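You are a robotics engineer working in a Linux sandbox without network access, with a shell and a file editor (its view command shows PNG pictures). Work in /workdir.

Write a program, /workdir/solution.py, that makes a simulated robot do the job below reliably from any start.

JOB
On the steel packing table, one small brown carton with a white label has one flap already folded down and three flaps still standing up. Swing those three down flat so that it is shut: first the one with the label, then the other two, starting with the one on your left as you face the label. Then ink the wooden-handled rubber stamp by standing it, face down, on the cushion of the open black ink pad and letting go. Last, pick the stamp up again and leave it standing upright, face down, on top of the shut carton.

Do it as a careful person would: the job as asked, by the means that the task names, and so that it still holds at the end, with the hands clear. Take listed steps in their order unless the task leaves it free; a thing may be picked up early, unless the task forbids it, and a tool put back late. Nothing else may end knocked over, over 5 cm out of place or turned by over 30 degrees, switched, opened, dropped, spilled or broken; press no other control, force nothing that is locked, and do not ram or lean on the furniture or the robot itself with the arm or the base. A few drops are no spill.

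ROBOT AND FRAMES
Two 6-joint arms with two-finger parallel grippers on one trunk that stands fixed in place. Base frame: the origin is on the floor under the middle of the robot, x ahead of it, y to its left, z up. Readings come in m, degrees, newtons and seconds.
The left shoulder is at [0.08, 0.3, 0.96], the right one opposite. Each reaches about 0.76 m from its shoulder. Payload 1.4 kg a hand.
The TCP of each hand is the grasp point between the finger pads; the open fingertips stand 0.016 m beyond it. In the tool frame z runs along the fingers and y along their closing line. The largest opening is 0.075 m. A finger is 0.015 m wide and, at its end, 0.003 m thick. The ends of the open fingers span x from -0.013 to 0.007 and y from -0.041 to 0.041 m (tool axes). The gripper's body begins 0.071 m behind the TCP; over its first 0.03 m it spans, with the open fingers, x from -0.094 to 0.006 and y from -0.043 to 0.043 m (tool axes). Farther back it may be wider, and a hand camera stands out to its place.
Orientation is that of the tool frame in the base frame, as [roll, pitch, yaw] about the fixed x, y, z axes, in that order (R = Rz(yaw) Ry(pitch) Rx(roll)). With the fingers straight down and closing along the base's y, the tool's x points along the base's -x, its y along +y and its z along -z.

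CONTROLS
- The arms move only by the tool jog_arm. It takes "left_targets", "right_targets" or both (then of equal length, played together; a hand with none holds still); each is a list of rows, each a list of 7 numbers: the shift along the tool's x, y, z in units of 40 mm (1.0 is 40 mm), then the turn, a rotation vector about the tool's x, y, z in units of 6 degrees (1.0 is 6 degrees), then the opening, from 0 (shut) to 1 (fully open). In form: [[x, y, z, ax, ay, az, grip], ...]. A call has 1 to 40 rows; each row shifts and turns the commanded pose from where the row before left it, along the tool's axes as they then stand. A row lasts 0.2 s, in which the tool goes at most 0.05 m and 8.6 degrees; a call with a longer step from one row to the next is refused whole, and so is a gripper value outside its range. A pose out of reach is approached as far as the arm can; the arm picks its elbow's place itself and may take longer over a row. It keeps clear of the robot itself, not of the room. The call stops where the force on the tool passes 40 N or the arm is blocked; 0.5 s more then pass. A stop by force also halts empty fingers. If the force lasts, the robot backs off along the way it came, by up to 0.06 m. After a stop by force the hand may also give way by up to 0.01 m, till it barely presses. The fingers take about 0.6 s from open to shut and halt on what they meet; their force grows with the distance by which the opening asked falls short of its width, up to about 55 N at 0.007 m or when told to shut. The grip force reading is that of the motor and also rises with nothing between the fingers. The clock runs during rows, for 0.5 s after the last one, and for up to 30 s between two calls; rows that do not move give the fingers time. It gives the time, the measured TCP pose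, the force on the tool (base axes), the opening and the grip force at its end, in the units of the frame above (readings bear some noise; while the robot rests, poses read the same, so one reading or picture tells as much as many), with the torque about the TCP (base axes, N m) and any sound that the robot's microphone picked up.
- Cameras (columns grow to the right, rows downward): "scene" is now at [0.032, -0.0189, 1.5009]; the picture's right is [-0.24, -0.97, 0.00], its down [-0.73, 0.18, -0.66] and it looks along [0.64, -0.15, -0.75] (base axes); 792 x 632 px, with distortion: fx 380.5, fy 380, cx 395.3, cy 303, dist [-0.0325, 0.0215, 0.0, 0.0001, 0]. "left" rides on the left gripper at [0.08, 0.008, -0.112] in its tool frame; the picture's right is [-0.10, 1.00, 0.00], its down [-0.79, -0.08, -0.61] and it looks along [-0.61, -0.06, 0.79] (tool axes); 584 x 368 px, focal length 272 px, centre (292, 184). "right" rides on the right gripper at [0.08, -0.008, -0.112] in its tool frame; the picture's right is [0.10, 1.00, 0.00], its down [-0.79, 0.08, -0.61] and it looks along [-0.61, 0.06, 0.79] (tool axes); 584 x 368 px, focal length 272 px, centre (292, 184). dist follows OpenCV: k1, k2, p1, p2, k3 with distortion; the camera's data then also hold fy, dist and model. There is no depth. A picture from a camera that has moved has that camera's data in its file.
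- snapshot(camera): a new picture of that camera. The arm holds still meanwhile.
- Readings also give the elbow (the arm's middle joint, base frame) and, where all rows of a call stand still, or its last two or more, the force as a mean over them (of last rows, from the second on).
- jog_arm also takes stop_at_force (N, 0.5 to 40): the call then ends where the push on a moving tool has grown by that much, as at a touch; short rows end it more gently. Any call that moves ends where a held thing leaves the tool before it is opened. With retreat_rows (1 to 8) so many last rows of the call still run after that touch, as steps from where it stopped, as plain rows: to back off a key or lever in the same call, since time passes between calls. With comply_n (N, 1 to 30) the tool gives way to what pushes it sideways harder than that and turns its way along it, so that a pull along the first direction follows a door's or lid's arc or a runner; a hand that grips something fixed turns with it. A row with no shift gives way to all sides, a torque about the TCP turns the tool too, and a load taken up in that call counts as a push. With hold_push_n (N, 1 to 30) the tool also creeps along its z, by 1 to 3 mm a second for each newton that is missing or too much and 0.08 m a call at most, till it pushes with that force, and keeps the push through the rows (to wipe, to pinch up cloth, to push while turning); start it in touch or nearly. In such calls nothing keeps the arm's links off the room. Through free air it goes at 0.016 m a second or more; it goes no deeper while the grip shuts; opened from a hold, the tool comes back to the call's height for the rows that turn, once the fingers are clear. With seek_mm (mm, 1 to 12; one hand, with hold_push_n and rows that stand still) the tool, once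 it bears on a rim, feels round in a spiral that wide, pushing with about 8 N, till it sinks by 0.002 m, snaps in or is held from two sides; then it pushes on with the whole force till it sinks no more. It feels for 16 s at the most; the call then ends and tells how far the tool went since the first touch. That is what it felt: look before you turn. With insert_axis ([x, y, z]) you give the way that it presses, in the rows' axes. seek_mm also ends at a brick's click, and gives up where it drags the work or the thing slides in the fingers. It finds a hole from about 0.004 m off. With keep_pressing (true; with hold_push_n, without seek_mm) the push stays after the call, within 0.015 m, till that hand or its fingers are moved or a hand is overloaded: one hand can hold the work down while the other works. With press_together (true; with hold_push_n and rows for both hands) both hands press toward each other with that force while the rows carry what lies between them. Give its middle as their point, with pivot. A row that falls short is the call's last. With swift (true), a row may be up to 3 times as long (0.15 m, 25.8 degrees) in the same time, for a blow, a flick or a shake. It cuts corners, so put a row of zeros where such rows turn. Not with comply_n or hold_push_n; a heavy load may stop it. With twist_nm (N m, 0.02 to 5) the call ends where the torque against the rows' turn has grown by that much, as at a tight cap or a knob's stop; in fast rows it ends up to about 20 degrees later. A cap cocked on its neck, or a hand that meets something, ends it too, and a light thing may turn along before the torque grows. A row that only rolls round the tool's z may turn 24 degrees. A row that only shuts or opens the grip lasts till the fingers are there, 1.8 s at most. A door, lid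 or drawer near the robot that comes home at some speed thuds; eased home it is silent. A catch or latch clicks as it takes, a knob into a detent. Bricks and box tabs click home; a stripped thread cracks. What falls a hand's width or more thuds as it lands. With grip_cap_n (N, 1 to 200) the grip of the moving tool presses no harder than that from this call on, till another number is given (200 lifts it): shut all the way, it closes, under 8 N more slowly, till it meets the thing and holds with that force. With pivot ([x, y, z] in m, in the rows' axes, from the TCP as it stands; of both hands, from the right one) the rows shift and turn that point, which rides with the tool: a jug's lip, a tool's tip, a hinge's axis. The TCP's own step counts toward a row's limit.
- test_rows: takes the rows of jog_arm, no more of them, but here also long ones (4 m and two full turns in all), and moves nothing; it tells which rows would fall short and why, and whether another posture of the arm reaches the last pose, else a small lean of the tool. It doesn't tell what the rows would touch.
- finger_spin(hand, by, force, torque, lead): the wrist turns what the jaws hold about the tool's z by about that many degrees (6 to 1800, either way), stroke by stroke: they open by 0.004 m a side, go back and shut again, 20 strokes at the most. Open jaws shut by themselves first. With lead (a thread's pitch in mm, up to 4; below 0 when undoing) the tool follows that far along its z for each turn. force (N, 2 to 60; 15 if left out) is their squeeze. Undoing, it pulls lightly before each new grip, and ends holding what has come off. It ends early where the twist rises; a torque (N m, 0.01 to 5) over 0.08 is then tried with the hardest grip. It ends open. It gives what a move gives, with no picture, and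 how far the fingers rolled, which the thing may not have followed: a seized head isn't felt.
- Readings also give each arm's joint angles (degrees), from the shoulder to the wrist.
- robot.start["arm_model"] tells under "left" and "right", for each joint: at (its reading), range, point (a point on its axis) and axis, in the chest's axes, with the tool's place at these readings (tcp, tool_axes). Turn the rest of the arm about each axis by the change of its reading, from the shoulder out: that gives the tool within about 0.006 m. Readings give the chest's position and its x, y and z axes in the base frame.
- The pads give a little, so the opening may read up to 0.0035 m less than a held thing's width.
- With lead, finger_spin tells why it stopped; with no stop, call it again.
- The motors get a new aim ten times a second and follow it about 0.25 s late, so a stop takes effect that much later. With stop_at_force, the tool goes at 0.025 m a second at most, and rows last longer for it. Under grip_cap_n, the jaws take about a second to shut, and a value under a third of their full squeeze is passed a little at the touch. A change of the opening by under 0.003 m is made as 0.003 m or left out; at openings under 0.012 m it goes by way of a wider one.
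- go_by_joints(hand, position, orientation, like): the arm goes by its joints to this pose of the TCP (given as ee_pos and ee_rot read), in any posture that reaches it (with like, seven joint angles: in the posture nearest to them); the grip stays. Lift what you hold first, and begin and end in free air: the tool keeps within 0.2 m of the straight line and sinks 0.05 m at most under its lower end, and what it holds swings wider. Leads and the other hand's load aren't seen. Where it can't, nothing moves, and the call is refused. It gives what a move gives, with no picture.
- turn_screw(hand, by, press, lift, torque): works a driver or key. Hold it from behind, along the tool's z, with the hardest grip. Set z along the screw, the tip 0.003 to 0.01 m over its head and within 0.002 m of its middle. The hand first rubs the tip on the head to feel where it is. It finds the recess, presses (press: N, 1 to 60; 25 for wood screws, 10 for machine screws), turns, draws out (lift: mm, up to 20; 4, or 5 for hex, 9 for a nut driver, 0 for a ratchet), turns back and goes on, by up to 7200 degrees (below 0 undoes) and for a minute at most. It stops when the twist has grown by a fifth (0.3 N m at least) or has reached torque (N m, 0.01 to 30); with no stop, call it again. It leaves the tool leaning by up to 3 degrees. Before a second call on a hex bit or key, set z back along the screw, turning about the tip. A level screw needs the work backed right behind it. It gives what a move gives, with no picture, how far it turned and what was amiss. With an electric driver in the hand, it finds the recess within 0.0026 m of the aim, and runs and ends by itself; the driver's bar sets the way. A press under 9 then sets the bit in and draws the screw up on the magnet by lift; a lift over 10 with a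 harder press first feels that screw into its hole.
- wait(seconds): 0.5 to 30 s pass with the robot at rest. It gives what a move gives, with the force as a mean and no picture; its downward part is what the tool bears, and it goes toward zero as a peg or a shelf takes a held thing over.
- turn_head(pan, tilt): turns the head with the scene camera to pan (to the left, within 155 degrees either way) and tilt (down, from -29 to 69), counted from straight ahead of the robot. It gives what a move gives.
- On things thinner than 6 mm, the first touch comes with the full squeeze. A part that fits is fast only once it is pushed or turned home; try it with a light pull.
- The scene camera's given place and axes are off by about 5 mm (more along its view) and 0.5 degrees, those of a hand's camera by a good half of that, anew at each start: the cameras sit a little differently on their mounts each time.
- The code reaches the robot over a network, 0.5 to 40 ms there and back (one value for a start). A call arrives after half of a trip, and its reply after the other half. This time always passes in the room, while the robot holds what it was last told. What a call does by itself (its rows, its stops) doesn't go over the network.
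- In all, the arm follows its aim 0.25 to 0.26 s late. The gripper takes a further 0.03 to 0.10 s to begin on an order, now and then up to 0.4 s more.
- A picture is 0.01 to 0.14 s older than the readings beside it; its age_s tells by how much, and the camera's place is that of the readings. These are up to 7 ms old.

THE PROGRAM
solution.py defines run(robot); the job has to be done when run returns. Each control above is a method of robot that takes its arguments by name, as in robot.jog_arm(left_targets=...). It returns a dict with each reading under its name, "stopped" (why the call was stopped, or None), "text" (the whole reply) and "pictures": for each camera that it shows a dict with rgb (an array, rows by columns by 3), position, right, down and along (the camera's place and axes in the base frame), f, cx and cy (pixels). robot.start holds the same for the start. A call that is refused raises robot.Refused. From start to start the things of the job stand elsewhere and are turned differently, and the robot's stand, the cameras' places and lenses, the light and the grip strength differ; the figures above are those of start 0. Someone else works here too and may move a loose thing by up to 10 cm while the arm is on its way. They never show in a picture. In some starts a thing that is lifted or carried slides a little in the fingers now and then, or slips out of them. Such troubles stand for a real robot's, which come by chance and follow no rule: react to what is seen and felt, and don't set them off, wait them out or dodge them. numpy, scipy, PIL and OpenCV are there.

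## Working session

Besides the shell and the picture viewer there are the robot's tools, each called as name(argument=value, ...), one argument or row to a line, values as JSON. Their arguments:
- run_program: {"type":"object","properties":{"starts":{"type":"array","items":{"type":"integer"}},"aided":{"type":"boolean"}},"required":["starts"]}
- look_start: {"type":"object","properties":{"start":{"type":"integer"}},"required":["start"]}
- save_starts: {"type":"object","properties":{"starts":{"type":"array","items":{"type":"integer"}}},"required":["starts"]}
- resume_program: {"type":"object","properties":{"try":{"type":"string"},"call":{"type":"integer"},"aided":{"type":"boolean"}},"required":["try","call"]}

Start 0 reads:
time_s: 0.0
left_ee_pos: [0.3056, 0.3005, 1.0331]
left_ee_rot: [179.6, 0.0, 179.4]
left_ft_force: [0.3, 0.3, -0.6]
left_ft_torque: [-0.01, 0.02, 0.0]
left_grip_width: 0.075
left_grip_force: 0.1
left_joint angles: [0.3, 4.8, 0.0, 87.4, 87.7, 90.4, -0.3]
left_elbow: [0.1023, 0.2999, 1.2231]
right_ee_pos: [0.2368, -0.4633, 1.0345]
right_ee_rot: [-179.3, 0.0, 179.8]
right_ft_force: [0.2, 0.1, -0.1]
right_ft_torque: [-0.02, 0.02, 0.04]
right_grip_width: 0.075
right_grip_force: 0.1
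right_joint angles: [-36.2, 1.3, 0.0, 90.8, 87.5, 90.5, -36.0]
right_elbow: [0.0809, -0.3149, 1.224]
chest position: [0.0001, -0.0001, 0.9599]
chest axes: [[1.0, 0.0, 0.0], [0.0, 1.0, 0.0], [0.0, 0.0, 1.0]]
head pan, tilt: [-13.6, 49.0]
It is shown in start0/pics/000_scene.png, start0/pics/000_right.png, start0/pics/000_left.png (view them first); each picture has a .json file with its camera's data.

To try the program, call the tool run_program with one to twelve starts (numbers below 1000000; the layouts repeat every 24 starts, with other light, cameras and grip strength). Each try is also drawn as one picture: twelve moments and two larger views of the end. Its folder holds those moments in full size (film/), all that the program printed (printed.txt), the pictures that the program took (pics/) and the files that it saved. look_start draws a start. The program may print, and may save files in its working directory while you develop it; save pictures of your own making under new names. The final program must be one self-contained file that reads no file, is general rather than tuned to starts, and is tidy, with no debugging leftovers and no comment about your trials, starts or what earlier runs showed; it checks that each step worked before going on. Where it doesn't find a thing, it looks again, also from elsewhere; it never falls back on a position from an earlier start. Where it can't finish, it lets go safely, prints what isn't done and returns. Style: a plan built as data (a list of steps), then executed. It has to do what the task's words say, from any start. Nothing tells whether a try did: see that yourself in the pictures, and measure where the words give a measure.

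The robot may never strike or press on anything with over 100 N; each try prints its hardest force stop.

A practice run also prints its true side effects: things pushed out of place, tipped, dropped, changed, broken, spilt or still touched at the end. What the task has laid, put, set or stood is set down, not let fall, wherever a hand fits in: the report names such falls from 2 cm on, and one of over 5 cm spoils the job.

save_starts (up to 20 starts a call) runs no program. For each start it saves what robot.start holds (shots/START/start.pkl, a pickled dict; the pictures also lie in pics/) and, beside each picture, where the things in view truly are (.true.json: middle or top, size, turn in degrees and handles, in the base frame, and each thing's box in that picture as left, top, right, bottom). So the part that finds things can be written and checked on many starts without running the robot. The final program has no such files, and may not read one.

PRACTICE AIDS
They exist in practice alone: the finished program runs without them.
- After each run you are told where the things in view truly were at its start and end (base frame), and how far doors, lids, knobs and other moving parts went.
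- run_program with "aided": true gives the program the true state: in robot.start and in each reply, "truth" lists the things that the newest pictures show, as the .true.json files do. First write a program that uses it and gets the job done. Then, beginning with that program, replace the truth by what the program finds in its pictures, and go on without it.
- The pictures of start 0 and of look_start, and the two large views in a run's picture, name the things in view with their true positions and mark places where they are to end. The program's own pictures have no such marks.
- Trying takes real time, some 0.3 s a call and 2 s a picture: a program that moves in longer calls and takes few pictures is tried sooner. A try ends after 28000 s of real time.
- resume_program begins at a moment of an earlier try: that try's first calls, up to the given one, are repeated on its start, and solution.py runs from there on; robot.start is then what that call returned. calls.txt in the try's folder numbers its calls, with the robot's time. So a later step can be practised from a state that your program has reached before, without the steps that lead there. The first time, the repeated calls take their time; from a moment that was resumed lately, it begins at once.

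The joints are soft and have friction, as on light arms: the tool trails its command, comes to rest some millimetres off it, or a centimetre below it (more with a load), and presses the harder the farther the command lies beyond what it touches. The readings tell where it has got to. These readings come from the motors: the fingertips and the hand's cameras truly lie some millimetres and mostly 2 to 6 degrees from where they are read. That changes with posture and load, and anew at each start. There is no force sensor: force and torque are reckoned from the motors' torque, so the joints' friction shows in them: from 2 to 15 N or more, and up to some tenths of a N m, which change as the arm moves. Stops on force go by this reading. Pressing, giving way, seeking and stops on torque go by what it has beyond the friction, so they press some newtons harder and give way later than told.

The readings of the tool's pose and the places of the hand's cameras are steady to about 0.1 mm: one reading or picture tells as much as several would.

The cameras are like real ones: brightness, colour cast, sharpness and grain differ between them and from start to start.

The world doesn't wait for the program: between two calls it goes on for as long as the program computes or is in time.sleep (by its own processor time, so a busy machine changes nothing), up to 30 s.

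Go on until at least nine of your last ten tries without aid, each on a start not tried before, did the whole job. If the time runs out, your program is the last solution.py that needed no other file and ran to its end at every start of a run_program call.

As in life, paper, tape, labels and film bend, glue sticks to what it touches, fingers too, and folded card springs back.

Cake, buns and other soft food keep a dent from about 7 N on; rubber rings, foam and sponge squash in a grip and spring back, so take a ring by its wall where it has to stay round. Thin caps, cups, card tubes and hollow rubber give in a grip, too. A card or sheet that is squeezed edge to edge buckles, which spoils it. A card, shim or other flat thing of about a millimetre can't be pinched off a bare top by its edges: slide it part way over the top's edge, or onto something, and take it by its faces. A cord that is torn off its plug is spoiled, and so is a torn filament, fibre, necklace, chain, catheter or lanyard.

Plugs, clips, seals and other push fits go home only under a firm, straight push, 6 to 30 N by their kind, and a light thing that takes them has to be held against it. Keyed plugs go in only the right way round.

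```bash
cd /workdir; ls -laR . | head -50; cat start0/pics/*.json; nproc; free -g; python3 -c "import numpy, scipy, cv2, PIL, sys; print(sys.version, numpy.__version__, scipy.__version__, cv2.__version__, PIL.__version__)"
```

```text
.:
total 16
drwxr-xr-x  4 agent agent 4096 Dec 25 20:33 .
drwxr-xr-x 22 root  root  4096 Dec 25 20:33 ..
drwxr-xr-x  2 agent agent 4096 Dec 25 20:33 pics
drwxr-xr-x  3 agent agent 4096 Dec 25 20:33 start0

./pics:
total 8
drwxr-xr-x 2 agent agent 4096 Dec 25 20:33 .
drwxr-xr-x 4 agent agent 4096 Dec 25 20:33 ..

./start0:
total 12
drwxr-xr-x 3 agent agent 4096 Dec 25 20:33 .
drwxr-xr-x 4 agent agent 4096 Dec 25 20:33 ..
drwxr-xr-x 2 agent agent 4096 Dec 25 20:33 pics

./start0/pics:
total 1284
drwxr-xr-x 2 agent agent   4096 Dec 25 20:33 .
drwxr-xr-x 3 agent agent   4096 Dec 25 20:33 ..
-rw-r--r-- 1 agent agent    199 Jan  1  1970 000_left.json
-rw-r--r-- 1 agent agent 313519 Jan  1  1970 000_left.png
-rw-r--r-- 1 agent agent    200 Jan  1  1970 000_right.json
-rw-r--r-- 1 agent agent 267446 Jan  1  1970 000_right.png
-rw-r--r-- 1 agent agent    274 Jan  1  1970 000_scene.json
-rw-r--r-- 1 agent agent 706955 Jan  1  1970 000_scene.png
{"position": [0.2265, 0.3091, 1.1444], "right": [0.1095, 0.9939, 0.0092], "down": [0.7852, -0.0922, 0.6123], "along": [0.6095, -0.0597, -0.7905], "f": 271.8, "cx": 292.0, "cy": 184.0, "age_s": 0.041}{"position": [0.1573, -0.4692, 1.1441], "right": [-0.0909, 0.9958, -0.0102], "down": [0.7868, 0.0781, 0.6123], "along": [0.6105, 0.0476, -0.7906], "f": 271.8, "cx": 292.0, "cy": 184.0, "age_s": 0.043}{"position": [0.032, -0.0189, 1.5009], "right": [-0.2355, -0.9719, 0.0], "down": [-0.7332, 0.1777, -0.6564], "along": [0.6379, -0.1546, -0.7545], "f": 380.5, "cx": 395.3, "cy": 303.0, "fy": 380.0, "dist": [-0.0325, 0.0215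, 0.0, 0.0001, 0], "model": "radial", "age_s": 0.029}2
               total        used        free      shared  buff/cache   available
Mem:               3           0           3           0           0           3
Swap:              0           0           0
3.13.15 (main, Aug  5 2026, 12:25:43) [GCC 15.3.0] 2.3.5 1.16.1 4.12.0 12.3.0
```

View /workdir/start0/pics/000_scene.png

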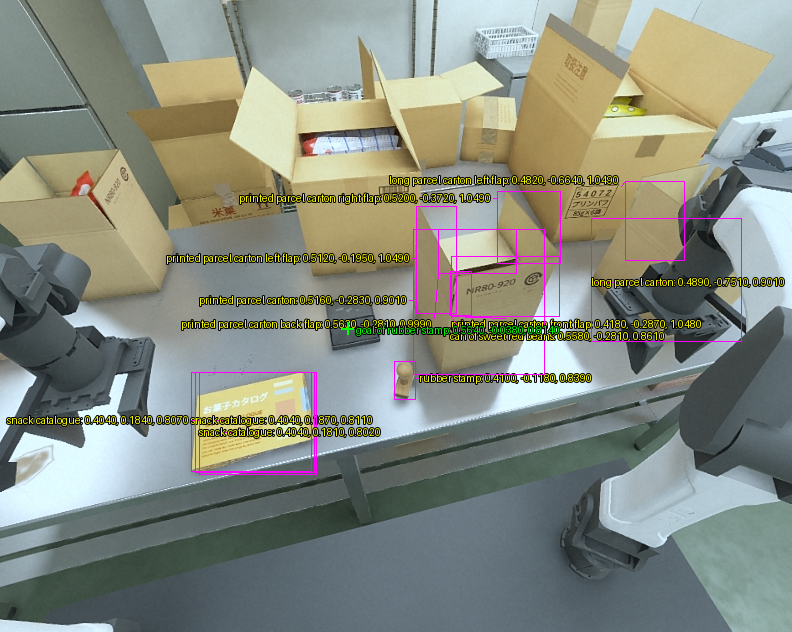

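View /workdir/start0/pics/000_right.png

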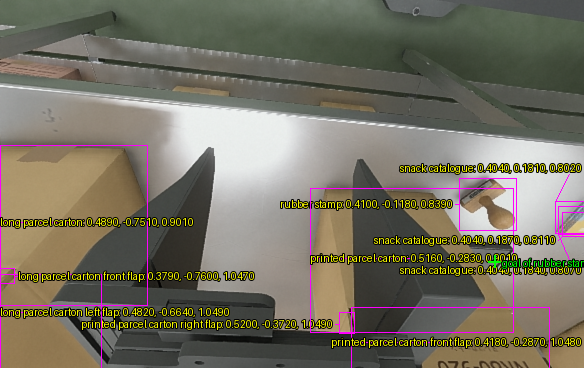

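View /workdir/start0/pics/000_left.png

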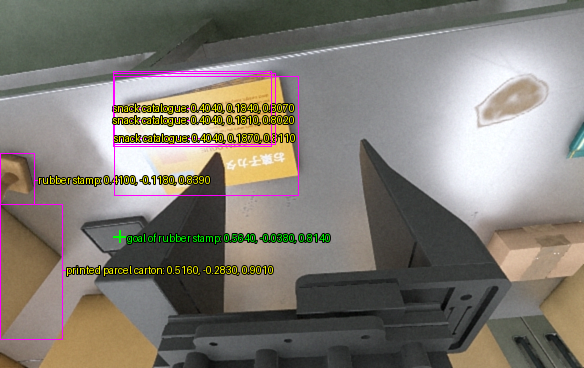

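save_starts(
  starts=[0,1,2,3,4,5,6,7,8,9,10,11],
)

```text
shots/0: start.pkl, pics/000_scene.true.json, pics/000_right.true.json, pics/000_left.true.json
shots/1: start.pkl, pics/000_scene.true.json, pics/000_right.true.json, pics/000_left.true.json
shots/2: start.pkl, pics/000_scene.true.json, pics/000_right.true.json, pics/000_left.true.json
shots/3: start.pkl, pics/000_scene.true.json, pics/000_right.true.json, pics/000_left.true.json
shots/4: start.pkl, pics/000_scene.true.json, pics/000_right.true.json, pics/000_left.true.json
shots/5: start.pkl, pics/000_scene.true.json, pics/000_right.true.json, pics/000_left.true.json
shots/6: start.pkl, pics/000_scene.true.json, pics/000_right.true.json, pics/000_left.true.json
shots/7: start.pkl, pics/000_scene.true.json, pics/000_right.true.json, pics/000_left.true.json
shots/8: start.pkl, pics/000_scene.true.json, pics/000_right.true.json, pics/000_left.true.json
shots/9: start.pkl, pics/000_scene.true.json, pics/000_right.true.json, pics/000_left.true.json
shots/10: start.pkl, pics/000_scene.true.json, pics/000_right.true.json, pics/000_left.true.json
shots/11: start.pkl, pics/000_scene.true.json, pics/000_right.true.json, pics/000_left.true.json
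```

```bash
cd /workdir; ls -R shots/0; cat shots/0/pics/000_scene.true.json; python3 -c "
import pickle
s=pickle.load(open('shots/0/start.pkl','rb'))
for k,v in s.items():
    if k=='pictures':
        for c,p in v.items(): print(c,{a:(b if a!='rgb' else b.shape) for a,b in p.items()})
    else: print(k,':',v)
"
```

```text
shots/0:
pics
start.pkl

shots/0/pics:
000_left.json
000_left.png
000_left.true.json
000_right.json
000_right.png
000_right.true.json
000_scene.json
000_scene.png
000_scene.true.json
{"time_s": 0.0, "things": [{"name": "printed parcel carton front flap", "centre": [0.418, -0.287, 1.048], "handles": [[0.417, -0.287, 1.082]], "moves": "turns", "axis": [-0.04, 1.0, 0.0], "pivot": [0.42, -0.287, 0.999], "now": -1.7, "shut_open": [90.0, -10.0], "box": [451, 256, 559, 316]}, {"name": "printed parcel carton left flap", "centre": [0.512, -0.195, 1.049], "handles": [[0.512, -0.195, 1.082]], "moves": "turns", "axis": [1.0, 0.04, 0.0], "pivot": [0.512, -0.195, 1.002], "now": -0.0, "shut_open": [90.0, -10.0], "box": [416, 206, 456, 313]}, {"name": "printed parcel carton right flap", "centre": [0.52, -0.372, 1.049], "handles": [[0.52, -0.373, 1.082]], "moves": "turns", "axis": [-1.0, -0.04, 0.0], "pivot": [0.52, -0.371, 1.002], "now": -1.0, "shut_open": [90.0, -10.0], "box": [497, 191, 560, 263]}, {"name": "rubber stamp", "centre": [0.41, -0.118, 0.839], "size": [0.062, 0.032, 0.078], "yaw": -29.0, "tilt": 0, "foot_top_z": [0.8, 0.878], "handles": [[0.41, -0.118, 0.861]], "box": [394, 361, 415, 399]}, {"name": "ink pad", "top": [0.564, -0.038, 0.814], "size": [0.096, 0.058], "yaw": -90.0}, {"name": "printed parcel carton", "centre": [0.516, -0.283, 0.901], "size": [0.18, 0.196, 0.202], "yaw": -88.0, "tilt": 0, "foot_top_z": [0.8, 1.001], "box": [413, 229, 544,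 374]}, {"name": "snack catalogue", "centre": [0.404, 0.187, 0.811], "size": [0.21, 0.148, 0.004], "yaw": -88.0, "tilt": 0, "foot_top_z": [0.809, 0.813], "box": [191, 372, 311, 471]}, {"name": "snack catalogue", "centre": [0.404, 0.184, 0.807], "size": [0.21, 0.148, 0.004], "yaw": -87.0, "tilt": 0, "foot_top_z": [0.804, 0.809], "box": [195, 372, 314, 472]}, {"name": "snack catalogue", "centre": [0.404, 0.181, 0.802], "size": [0.21, 0.148, 0.004], "yaw": -85.0, "tilt": 0, "foot_top_z": [0.8, 0.804], "box": [199, 372, 316, 474]}, {"name": "long parcel carton left flap", "centre": [0.482, -0.664, 1.049], "handles": [[0.483, -0.665, 1.082]], "moves": "turns", "axis": [1.0, 0.08, 0.0], "pivot": [0.482, -0.663, 1.002], "now": 1.4, "shut_open": [90.0, -10.0], "box": [625, 181, 684, 260]}, {"name": "long parcel carton front flap", "centre": [0.379, -0.76, 1.047], "handles": [[0.373, -0.76, 1.081]], "moves": "turns", "axis": [-0.08, 1.0, 0.0], "pivot": [0.387, -0.759, 0.999], "now": -10.0, "shut_open": [90.0, -10.0]}, {"name": "printed parcel carton back flap", "centre": [0.563, -0.281, 0.999], "handles": [[0.529, -0.282, 0.999]], "moves": "turns", "axis": [0.04, -1.0, 0.0], "pivot": [0.612, -0.279, 0.999], "now": 90.0, "shut_open": [90.0, -10.0], "box": [438, 229, 516, 273]}, {"name": "can of sweet red beans", "centre": [0.558, -0.281, 0.861], "size": [0.075, 0.075, 0.11], "yaw": -90.0, "tilt": 0, "foot_top_z": [0.806, 0.916], "box": [450, 271, 471, 315]}, {"name": "long parcel carton", "centre": [0.489, -0.751, 0.901], "size": [0.18, 0.208, 0.202], "yaw": -85.0, "tilt": 0, "foot_top_z": [0.8, 1.001], "box": [591, 218, 741, 341]}]}stopped : None
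text : time_s: 0.0
left_ee_pos: [0.3056, 0.3005, 1.0331]
left_ee_rot: [179.6, 0.0, 179.4]
left_ft_force: [0.3, 0.3, -0.6]
left_ft_torque: [-0.01, 0.02, 0.0]
left_grip_width: 0.075
left_grip_force: 0.1
left_joint angles: [0.3, 4.8, 0.0, 87.4, 87.7, 90.4, -0.3]
left_elbow: [0.1023, 0.2999, 1.2231]
right_ee_pos: [0.2368, -0.4633, 1.0345]
right_ee_rot: [-179.3, 0.0, 179.8]
right_ft_force: [0.2, 0.1, -0.1]
right_ft_torque: [-0.02, 0.02, 0.04]
right_grip_width: 0.075
right_grip_force: 0.1
right_joint angles: [-36.2, 1.3, 0.0, 90.8, 87.5, 90.5, -36.0]
right_elbow: [0.0809, -0.3149, 1.224]
chest position: [0.0001, -0.0001, 0.9599]
chest axes: [[1.0, 0.0, 0.0], [0.0, 1.0, 0.0], [0.0, 0.0, 1.0]]
head pan, tilt: [-13.6, 49.0]
time_s : 0.0
left_ee_pos : [0.3056, 0.3005, 1.0331]
left_ee_rot : [179.6, 0.0, 179.4]
left_ft_force : [0.3, 0.3, -0.6]
left_ft_torque : [-0.01, 0.02, 0.0]
left_grip_width : 0.075
left_grip_force : 0.1
left_joint angles : [0.3, 4.8, 0.0, 87.4, 87.7, 90.4, -0.3]
left_elbow : [0.1023, 0.2999, 1.2231]
right_ee_pos : [0.2368, -0.4633, 1.0345]
right_ee_rot : [-179.3, 0.0, 179.8]
right_ft_force : [0.2, 0.1, -0.1]
right_ft_torque : [-0.02, 0.02, 0.04]
right_grip_width : 0.075
right_grip_force : 0.1
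right_joint angles : [-36.2, 1.3, 0.0, 90.8, 87.5, 90.5, -36.0]
right_elbow : [0.0809, -0.3149, 1.224]
chest position : [0.0001, -0.0001, 0.9599]
chest axes : [[1.0, 0.0, 0.0], [0.0, 1.0, 0.0], [0.0, 0.0, 1.0]]
head pan, tilt : [-13.6, 49.0]
scene {'position': array([ 0.032 , -0.0189,  1.5009]), 'right': array([-0.2355, -0.9719,  0.    ]), 'down': array([-0.7332,  0.1777, -0.6564]), 'along': array([ 0.6379, -0.1546, -0.7545]), 'f': 380.5, 'cx': 395.3, 'cy': 303.0, 'fy': 380.0, 'dist': array([-0.0325,  0.0215,  0.    ,  0.0001,  0.    ]), 'model': 'radial', 'age_s': 0.029, 'rgb': (632, 792, 3)}
right {'position': array([ 0.1573, -0.4692,  1.1441]), 'right': array([-0.0909,  0.9958, -0.0102]), 'down': array([0.7868, 0.0781, 0.6123]), 'along': array([ 0.6105,  0.0476, -0.7906]), 'f': 271.8, 'cx': 292.0, 'cy': 184.0, 'age_s': 0.043, 'rgb': (368, 584, 3)}
left {'position': array([0.2265, 0.3091, 1.1444]), 'right': array([0.1095, 0.9939, 0.0092]), 'down': array([ 0.7852, -0.0922,  0.6123]), 'along': array([ 0.6095, -0.0597, -0.7905]), 'f': 271.8, 'cx': 292.0, 'cy': 184.0, 'age_s': 0.041, 'rgb': (368, 584, 3)}
arm_model : {'left': {'at': [0.27, 4.84, 0.0, 87.42, 87.74, 90.45, -0.28], 'range': [[-148.0, 173.0], [-88.0, 118.0], [0.0, 0.0], [2.0, 175.0], [-88.0, 88.0], [2.0, 178.0], [-118.0, 118.0]], 'point': [[0.06, 0.3, -0.0409], [0.08, 0.2999, 0.0], [0.08, 0.2999, 0.0], [0.1023, 0.2998, 0.2631], [0.3494, 0.2986, 0.3134], [0.3889, 0.2984, 0.2394], [0.3494, 0.2989, 0.2041]], 'axis': [[0.0, 0.0, -1.0], [0.0048, 1.0, 0.0], [0.0, 0.0, 0.0], [0.0048, 1.0, 0.0], [0.0048, 1.0, 0.0], [1.0, -0.0048, 0.0001], [-0.0001, -0.0078, 1.0]], 'slides': [False, False, False, False, False, False, False], 'tcp': [0.3055, 0.3003, 0.0731], 'tool_axes': [[-1.0, 0.0097, 0.0], [0.0097, 0.9999, 0.0078], [0.0001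, 0.0078, -1.0]]}, 'right': {'at': [-36.21, 1.35, 0.0, 90.77, 87.49, 90.52, -35.97], 'range': [[-148.0, 173.0], [-88.0, 118.0], [0.0, 0.0], [2.0, 175.0], [-88.0, 88.0], [2.0, 178.0], [-118.0, 118.0]], 'point': [[0.06, -0.3, -0.0409], [0.0762, -0.3118, 0.0], [0.0762, -0.3118, 0.0], [0.0812, -0.3155, 0.2639], [0.2805, -0.4614, 0.3148], [0.3128, -0.4851, 0.2411], [0.2809, -0.4621, 0.2055]], 'axis': [[0.0, 0.0, 1.0], [0.5907, 0.8069, 0.0], [0.0, 0.0, 0.0], [0.5907, 0.8069, 0.0], [0.5907, 0.8069, 0.0], [-0.8068, 0.5907, -0.0069], [0.0002, -0.0114, -0.9999]], 'slides': [False, False, False, False, False, False, False], 'tcp': [0.2369, -0.4634, 0.0745], 'tool_axes': [[-1.0, 0.0041, -0.0002], [0.0041, 0.9999, -0.0114], [0.0002, -0.0114, -0.9999]]}}
```

View /workdir/shots/0/pics/000_scene.png

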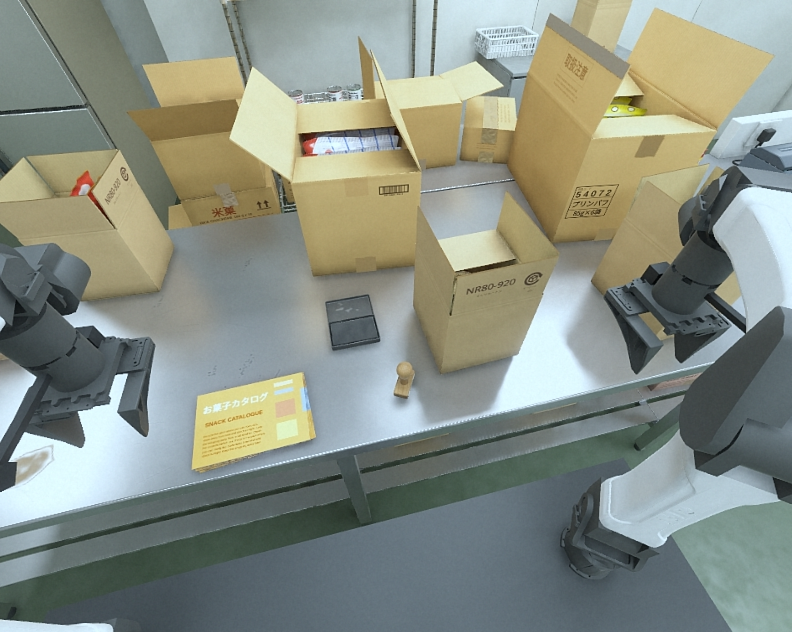

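```bash
cd /workdir; cat > show.py <<'E'
import json,sys,pickle
for s in map(int,sys.argv[1:]):
    st=pickle.load(open(f'shots/{s}/start.pkl','rb'))
    print('== start',s, st['head pan, tilt'], st['left_ee_pos'], st['right_ee_pos'], st['chest position'])
    seen={}
    for c in ['scene','left','right']:
        for t in json.load(open(f'shots/{s}/pics/000_{c}.true.json'))['things']:
            seen.setdefault(t['name'],t)
    for n,t in sorted(seen.items()):
        print('  ',n,{k:v for k,v in t.items() if k in('centre','top','size','yaw','now','pivot')})
E
python3 show.py 0 1 2 3 4 5 6 7 8 9 10 11
python3 -c "
from PIL import Image
for g in range(3):
    im=Image.new('RGB',(792*2,632*2))
    for i in range(4):
        im.paste(Image.open(f'shots/{g*4+i}/pics/000_scene.png'),((i%2)*792,(i//2)*632))
    im.save(f'pics/m{g}.png')
"
```

```text
== start 0 [-13.6, 49.0] [0.3056, 0.3005, 1.0331] [0.2368, -0.4633, 1.0345] [0.0001, -0.0001, 0.9599]
   can of sweet red beans {'centre': [0.558, -0.281, 0.861], 'size': [0.075, 0.075, 0.11], 'yaw': -90.0}
   ink pad {'top': [0.564, -0.038, 0.814], 'size': [0.096, 0.058], 'yaw': -90.0}
   long parcel carton {'centre': [0.489, -0.751, 0.901], 'size': [0.18, 0.208, 0.202], 'yaw': -85.0}
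   long parcel carton front flap {'centre': [0.379, -0.76, 1.047], 'pivot': [0.387, -0.759, 0.999], 'now': -10.0}
   long parcel carton left flap {'centre': [0.482, -0.664, 1.049], 'pivot': [0.482, -0.663, 1.002], 'now': 1.4}
   printed parcel carton {'centre': [0.516, -0.283, 0.901], 'size': [0.18, 0.196, 0.202], 'yaw': -88.0}
   printed parcel carton back flap {'centre': [0.563, -0.281, 0.999], 'pivot': [0.612, -0.279, 0.999], 'now': 90.0}
   printed parcel carton front flap {'centre': [0.418, -0.287, 1.048], 'pivot': [0.42, -0.287, 0.999], 'now': -1.7}
   printed parcel carton left flap {'centre': [0.512, -0.195, 1.049], 'pivot': [0.512, -0.195, 1.002], 'now': -0.0}
   printed parcel carton right flap {'centre': [0.52, -0.372, 1.049], 'pivot': [0.52, -0.371, 1.002], 'now': -1.0}
   rubber stamp {'centre': [0.41, -0.118, 0.839], 'size': [0.062, 0.032, 0.078], 'yaw': -29.0}
   snack catalogue {'centre': [0.404, 0.187, 0.811], 'size': [0.21, 0.148, 0.004], 'yaw': -88.0}
== start 1 [16.8, 44.7] [0.3979, 0.3, 0.8836] [0.3963, -0.3004, 0.8843] [-0.0001, -0.0001, 0.96]
   ink pad {'top': [0.635, 0.272, 0.814], 'size': [0.096, 0.058], 'yaw': -54.0}
   printed parcel carton {'centre': [0.616, 0.091, 0.901], 'size': [0.18, 0.196, 0.202], 'yaw': -88.0}
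   printed parcel carton back flap {'centre': [0.663, 0.093, 0.999], 'pivot': [0.712, 0.095, 0.999], 'now': 90.0}
   printed parcel carton front flap {'centre': [0.518, 0.087, 1.048], 'pivot': [0.52, 0.087, 0.999], 'now': -1.7}
   printed parcel carton left flap {'centre': [0.612, 0.179, 1.049], 'pivot': [0.612, 0.179, 1.002], 'now': -0.0}
   printed parcel carton right flap {'centre': [0.62, 0.002, 1.049], 'pivot': [0.62, 0.003, 1.002], 'now': -1.0}
   rubber stamp {'centre': [0.44, 0.295, 0.839], 'size': [0.062, 0.032, 0.078], 'yaw': -151.0}
   snack catalogue {'centre': [0.504, 0.555, 0.802], 'size': [0.21, 0.148, 0.004], 'yaw': -85.0}
== start 2 [5.8, 41.9] [0.3939, 0.3004, 0.8871] [0.3967, -0.3017, 0.8843] [0.0001, 0.0002, 0.96]
   ink pad {'top': [0.753, 0.263, 0.814], 'size': [0.096, 0.058], 'yaw': -101.0}
   long parcel carton {'centre': [0.539, -0.701, 0.901], 'size': [0.18, 0.208, 0.202], 'yaw': -85.0}
   long parcel carton left flap {'centre': [0.532, -0.614, 1.049], 'pivot': [0.532, -0.613, 1.002], 'now': 1.4}
   printed parcel carton {'centre': [0.656, -0.035, 0.901], 'size': [0.18, 0.196, 0.202], 'yaw': -88.0}
   printed parcel carton back flap {'centre': [0.703, -0.033, 0.999], 'pivot': [0.752, -0.031, 0.999], 'now': 90.0}
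   printed parcel carton front flap {'centre': [0.558, -0.039, 1.048], 'pivot': [0.56, -0.039, 0.999], 'now': -1.7}
   printed parcel carton left flap {'centre': [0.652, 0.053, 1.049], 'pivot': [0.652, 0.053, 1.002], 'now': -0.0}
   printed parcel carton right flap {'centre': [0.66, -0.124, 1.049], 'pivot': [0.66, -0.123, 1.002], 'now': -1.0}
   rubber stamp {'centre': [0.591, 0.118, 0.839], 'size': [0.062, 0.032, 0.078], 'yaw': -137.0}
   snack catalogue {'centre': [0.544, 0.429, 0.802], 'size': [0.21, 0.148, 0.004], 'yaw': -85.0}
== start 3 [13.4, 47.3] [0.3078, 0.3009, 0.8852] [0.3976, -0.2981, 0.8845] [-0.0001, 0.0002, 0.9602]
   ink pad {'top': [0.677, 0.361, 0.814], 'size': [0.096, 0.058], 'yaw': -23.0}
   long parcel carton {'centre': [0.539, -0.701, 0.901], 'size': [0.18, 0.208, 0.202], 'yaw': -85.0}
   long parcel carton left flap {'centre': [0.532, -0.614, 1.049], 'pivot': [0.532, -0.613, 1.002], 'now': 1.4}
   printed parcel carton {'centre': [0.566, 0.155, 0.901], 'size': [0.18, 0.196, 0.202], 'yaw': -88.0}
   printed parcel carton back flap {'centre': [0.613, 0.157, 0.999], 'pivot': [0.662, 0.159, 0.999], 'now': 90.0}
   printed parcel carton front flap {'centre': [0.468, 0.151, 1.048], 'pivot': [0.47, 0.151, 0.999], 'now': -1.7}
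   printed parcel carton left flap {'centre': [0.562, 0.243, 1.049], 'pivot': [0.562, 0.243, 1.002], 'now': -0.0}
   printed parcel carton right flap {'centre': [0.57, 0.066, 1.049], 'pivot': [0.57, 0.067, 1.002], 'now': -1.0}
   rubber stamp {'centre': [0.484, 0.351, 0.839], 'size': [0.062, 0.032, 0.078], 'yaw': 175.0}
   snack catalogue {'centre': [0.454, 0.62, 0.802], 'size': [0.21, 0.148, 0.004], 'yaw': -85.0}
== start 4 [-3.5, 48.7] [0.3986, 0.2992, 0.8852] [0.3069, -0.2999, 0.8848] [0.0, 0.0001, 0.96]
   ink pad {'top': [0.614, 0.064, 0.814], 'size': [0.096, 0.058], 'yaw': -90.0}
   long parcel carton {'centre': [0.539, -0.651, 0.901], 'size': [0.18, 0.208, 0.202], 'yaw': -85.0}
   long parcel carton front flap {'centre': [0.429, -0.66, 1.047], 'pivot': [0.437, -0.659, 0.999], 'now': -10.0}
   long parcel carton left flap {'centre': [0.532, -0.564, 1.049], 'pivot': [0.532, -0.563, 1.002], 'now': 1.4}
   printed parcel carton {'centre': [0.566, -0.182, 0.901], 'size': [0.18, 0.196, 0.202], 'yaw': -88.0}
   printed parcel carton back flap {'centre': [0.613, -0.18, 0.999], 'pivot': [0.662, -0.178, 0.999], 'now': 90.0}
   printed parcel carton front flap {'centre': [0.468, -0.186, 1.048], 'pivot': [0.47, -0.186, 0.999], 'now': -1.7}
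   printed parcel carton left flap {'centre': [0.562, -0.094, 1.049], 'pivot': [0.562, -0.094, 1.002], 'now': -0.0}
   printed parcel carton right flap {'centre': [0.57, -0.271, 1.049], 'pivot': [0.57, -0.27, 1.002], 'now': -1.0}
   rubber stamp {'centre': [0.466, -0.023, 0.839], 'size': [0.062, 0.032, 0.078], 'yaw': 31.0}
   snack catalogue {'centre': [0.454, 0.289, 0.811], 'size': [0.21, 0.148, 0.004], 'yaw': -88.0}
== start 5 [7.4, 47.5] [0.3992, 0.3018, 0.8861] [0.3975, -0.3004, 0.8844] [0.0001, -0.0001, 0.9599]
   ink pad {'top': [0.716, 0.373, 0.814], 'size': [0.096, 0.058], 'yaw': 109.0}
   long parcel carton {'centre': [0.539, -0.701, 0.901], 'size': [0.18, 0.208, 0.202], 'yaw': -85.0}
   long parcel carton left flap {'centre': [0.532, -0.614, 1.049], 'pivot': [0.532, -0.613, 1.002], 'now': 1.4}
   printed parcel carton {'centre': [0.566, 0.066, 0.901], 'size': [0.18, 0.196, 0.202], 'yaw': -88.0}
   printed parcel carton back flap {'centre': [0.613, 0.068, 0.999], 'pivot': [0.662, 0.07, 0.999], 'now': 90.0}
   printed parcel carton front flap {'centre': [0.468, 0.062, 1.048], 'pivot': [0.47, 0.062, 0.999], 'now': -1.7}
   printed parcel carton left flap {'centre': [0.562, 0.154, 1.049], 'pivot': [0.562, 0.154, 1.002], 'now': -0.0}
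   printed parcel carton right flap {'centre': [0.57, -0.023, 1.049], 'pivot': [0.57, -0.022, 1.002], 'now': -1.0}
   rubber stamp {'centre': [0.517, 0.368, 0.839], 'size': [0.062, 0.032, 0.078], 'yaw': -112.0}
   snack catalogue {'centre': [0.454, 0.531, 0.802], 'size': [0.21, 0.148, 0.004], 'yaw': -85.0}
== start 6 [17.5, 50.4] [0.3985, 0.3002, 0.8854] [0.3975, -0.301, 0.8843] [0.0001, -0.0001, 0.9599]
   ink pad {'top': [0.673, 0.268, 0.814], 'size': [0.096, 0.058], 'yaw': -72.0}
   long parcel carton {'centre': [0.489, -0.651, 0.901], 'size': [0.18, 0.208, 0.202], 'yaw': -85.0}
   printed parcel carton {'centre': [0.583, 0.015, 0.901], 'size': [0.18, 0.196, 0.202], 'yaw': -88.0}
   printed parcel carton back flap {'centre': [0.63, 0.017, 0.999], 'pivot': [0.679, 0.019, 0.999], 'now': 90.0}
   printed parcel carton front flap {'centre': [0.485, 0.011, 1.048], 'pivot': [0.487, 0.011, 0.999], 'now': -1.7}
   printed parcel carton left flap {'centre': [0.579, 0.103, 1.049], 'pivot': [0.579, 0.103, 1.002], 'now': -0.0}
   printed parcel carton right flap {'centre': [0.587, -0.074, 1.049], 'pivot': [0.587, -0.073, 1.002], 'now': -1.0}
   rubber stamp {'centre': [0.531, 0.316, 0.839], 'size': [0.062, 0.032, 0.078], 'yaw': -23.0}
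   snack catalogue {'centre': [0.471, 0.479, 0.802], 'size': [0.21, 0.148, 0.004], 'yaw': -85.0}
== start 7 [10.1, 52.9] [0.3979, 0.2976, 0.8849] [0.3984, -0.2974, 0.8834] [0.0001, -0.0001, 0.9598]
   ink pad {'top': [0.575, 0.34, 0.814], 'size': [0.096, 0.058], 'yaw': -142.0}
   long parcel carton {'centre': [0.539, -0.701, 0.901], 'size': [0.18, 0.208, 0.202], 'yaw': -85.0}
   long parcel carton left flap {'centre': [0.532, -0.614, 1.049], 'pivot': [0.532, -0.613, 1.002], 'now': 1.4}
   printed parcel carton {'centre': [0.566, 0.076, 0.901], 'size': [0.18, 0.196, 0.202], 'yaw': -88.0}
   printed parcel carton back flap {'centre': [0.613, 0.078, 0.999], 'pivot': [0.662, 0.08, 0.999], 'now': 90.0}
   printed parcel carton front flap {'centre': [0.468, 0.072, 1.048], 'pivot': [0.47, 0.072, 0.999], 'now': -1.7}
   printed parcel carton left flap {'centre': [0.562, 0.164, 1.049], 'pivot': [0.562, 0.164, 1.002], 'now': -0.0}
   printed parcel carton right flap {'centre': [0.57, -0.013, 1.049], 'pivot': [0.57, -0.012, 1.002], 'now': -1.0}
   rubber stamp {'centre': [0.444, 0.384, 0.839], 'size': [0.062, 0.032, 0.078], 'yaw': -94.0}
   snack catalogue {'centre': [0.454, 0.541, 0.802], 'size': [0.21, 0.148, 0.004], 'yaw': -85.0}
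== start 8 [1.7, 39.6] [0.3967, 0.3006, 0.885] [0.3965, -0.2989, 0.8844] [-0.0, 0.0, 0.96]
   ink pad {'top': [0.755, 0.303, 0.814], 'size': [0.096, 0.058], 'yaw': -110.0}
   long parcel carton left flap {'centre': [0.582, -0.664, 1.049], 'pivot': [0.582, -0.663, 1.002], 'now': 1.4}
   printed parcel carton {'centre': [0.616, 0.024, 0.901], 'size': [0.18, 0.196, 0.202], 'yaw': -88.0}
   printed parcel carton back flap {'centre': [0.663, 0.026, 0.999], 'pivot': [0.712, 0.028, 0.999], 'now': 90.0}
   printed parcel carton front flap {'centre': [0.518, 0.02, 1.048], 'pivot': [0.52, 0.02, 0.999], 'now': -1.7}
   printed parcel carton left flap {'centre': [0.612, 0.112, 1.049], 'pivot': [0.612, 0.112, 1.002], 'now': -0.0}
   printed parcel carton right flap {'centre': [0.62, -0.065, 1.049], 'pivot': [0.62, -0.064, 1.002], 'now': -1.0}
   rubber stamp {'centre': [0.533, 0.32, 0.839], 'size': [0.062, 0.032, 0.078], 'yaw': 53.0}
   snack catalogue {'centre': [0.504, 0.488, 0.802], 'size': [0.21, 0.148, 0.004], 'yaw': -85.0}
== start 9 [-5.2, 44.1] [0.3066, 0.3012, 0.8848] [0.3978, -0.2999, 0.884] [0.0001, 0.0, 0.9601]
   ink pad {'top': [0.629, 0.234, 0.814], 'size': [0.096, 0.058], 'yaw': 151.0}
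   long parcel carton left flap {'centre': [0.532, -0.664, 1.049], 'pivot': [0.532, -0.663, 1.002], 'now': 1.4}
   printed parcel carton {'centre': [0.566, -0.039, 0.901], 'size': [0.18, 0.196, 0.202], 'yaw': -88.0}
   printed parcel carton back flap {'centre': [0.613, -0.037, 0.999], 'pivot': [0.662, -0.035, 0.999], 'now': 90.0}
   printed parcel carton front flap {'centre': [0.468, -0.043, 1.048], 'pivot': [0.47, -0.043, 0.999], 'now': -1.7}
   printed parcel carton left flap {'centre': [0.562, 0.049, 1.049], 'pivot': [0.562, 0.049, 1.002], 'now': -0.0}
   printed parcel carton right flap {'centre': [0.57, -0.128, 1.049], 'pivot': [0.57, -0.127, 1.002], 'now': -1.0}
   rubber stamp {'centre': [0.399, 0.264, 0.839], 'size': [0.062, 0.032, 0.078], 'yaw': -106.0}
   snack catalogue {'centre': [0.454, 0.426, 0.802], 'size': [0.21, 0.148, 0.004], 'yaw': -85.0}
== start 10 [-9.1, 38.0] [0.3973, 0.3, 0.8855] [0.3069, -0.2995, 0.8849] [0.0, -0.0, 0.96]
   ink pad {'top': [0.676, 0.091, 0.814], 'size': [0.096, 0.058], 'yaw': -19.0}
   printed parcel carton {'centre': [0.566, -0.193, 0.901], 'size': [0.18, 0.196, 0.202], 'yaw': -88.0}
   printed parcel carton back flap {'centre': [0.613, -0.191, 0.999], 'pivot': [0.662, -0.189, 0.999], 'now': 90.0}
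   printed parcel carton front flap {'centre': [0.468, -0.197, 1.048], 'pivot': [0.47, -0.197, 0.999], 'now': -1.7}
   printed parcel carton left flap {'centre': [0.562, -0.105, 1.049], 'pivot': [0.562, -0.105, 1.002], 'now': -0.0}
   printed parcel carton right flap {'centre': [0.57, -0.282, 1.049], 'pivot': [0.57, -0.281, 1.002], 'now': -1.0}
   rubber stamp {'centre': [0.522, 0.099, 0.839], 'size': [0.062, 0.032, 0.078], 'yaw': -160.0}
   snack catalogue {'centre': [0.454, 0.278, 0.811], 'size': [0.21, 0.148, 0.004], 'yaw': -88.0}
== start 11 [-10.4, 52.1] [0.397, 0.301, 0.8848] [0.3976, -0.3015, 0.8845] [-0.0, -0.0001, 0.9599]
   ink pad {'top': [0.637, 0.166, 0.814], 'size': [0.096, 0.058], 'yaw': -48.0}
   long parcel carton {'centre': [0.539, -0.651, 0.901], 'size': [0.18, 0.208, 0.202], 'yaw': -85.0}
   long parcel carton front flap {'centre': [0.429, -0.66, 1.047], 'pivot': [0.437, -0.659, 0.999], 'now': -10.0}
   long parcel carton left flap {'centre': [0.532, -0.564, 1.049], 'pivot': [0.532, -0.563, 1.002], 'now': 1.4}
   printed parcel carton {'centre': [0.566, -0.094, 0.901], 'size': [0.18, 0.196, 0.202], 'yaw': -88.0}
   printed parcel carton back flap {'centre': [0.613, -0.092, 0.999], 'pivot': [0.662, -0.09, 0.999], 'now': 90.0}
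   printed parcel carton front flap {'centre': [0.468, -0.098, 1.048], 'pivot': [0.47, -0.098, 0.999], 'now': -1.7}
   printed parcel carton left flap {'centre': [0.562, -0.006, 1.049], 'pivot': [0.562, -0.006, 1.002], 'now': -0.0}
   printed parcel carton right flap {'centre': [0.57, -0.183, 1.049], 'pivot': [0.57, -0.182, 1.002], 'now': -1.0}
   rubber stamp {'centre': [0.42, 0.221, 0.839], 'size': [0.062, 0.032, 0.078], 'yaw': 38.0}
   snack catalogue {'centre': [0.454, 0.377, 0.811], 'size': [0.21, 0.148, 0.004], 'yaw': -88.0}
```

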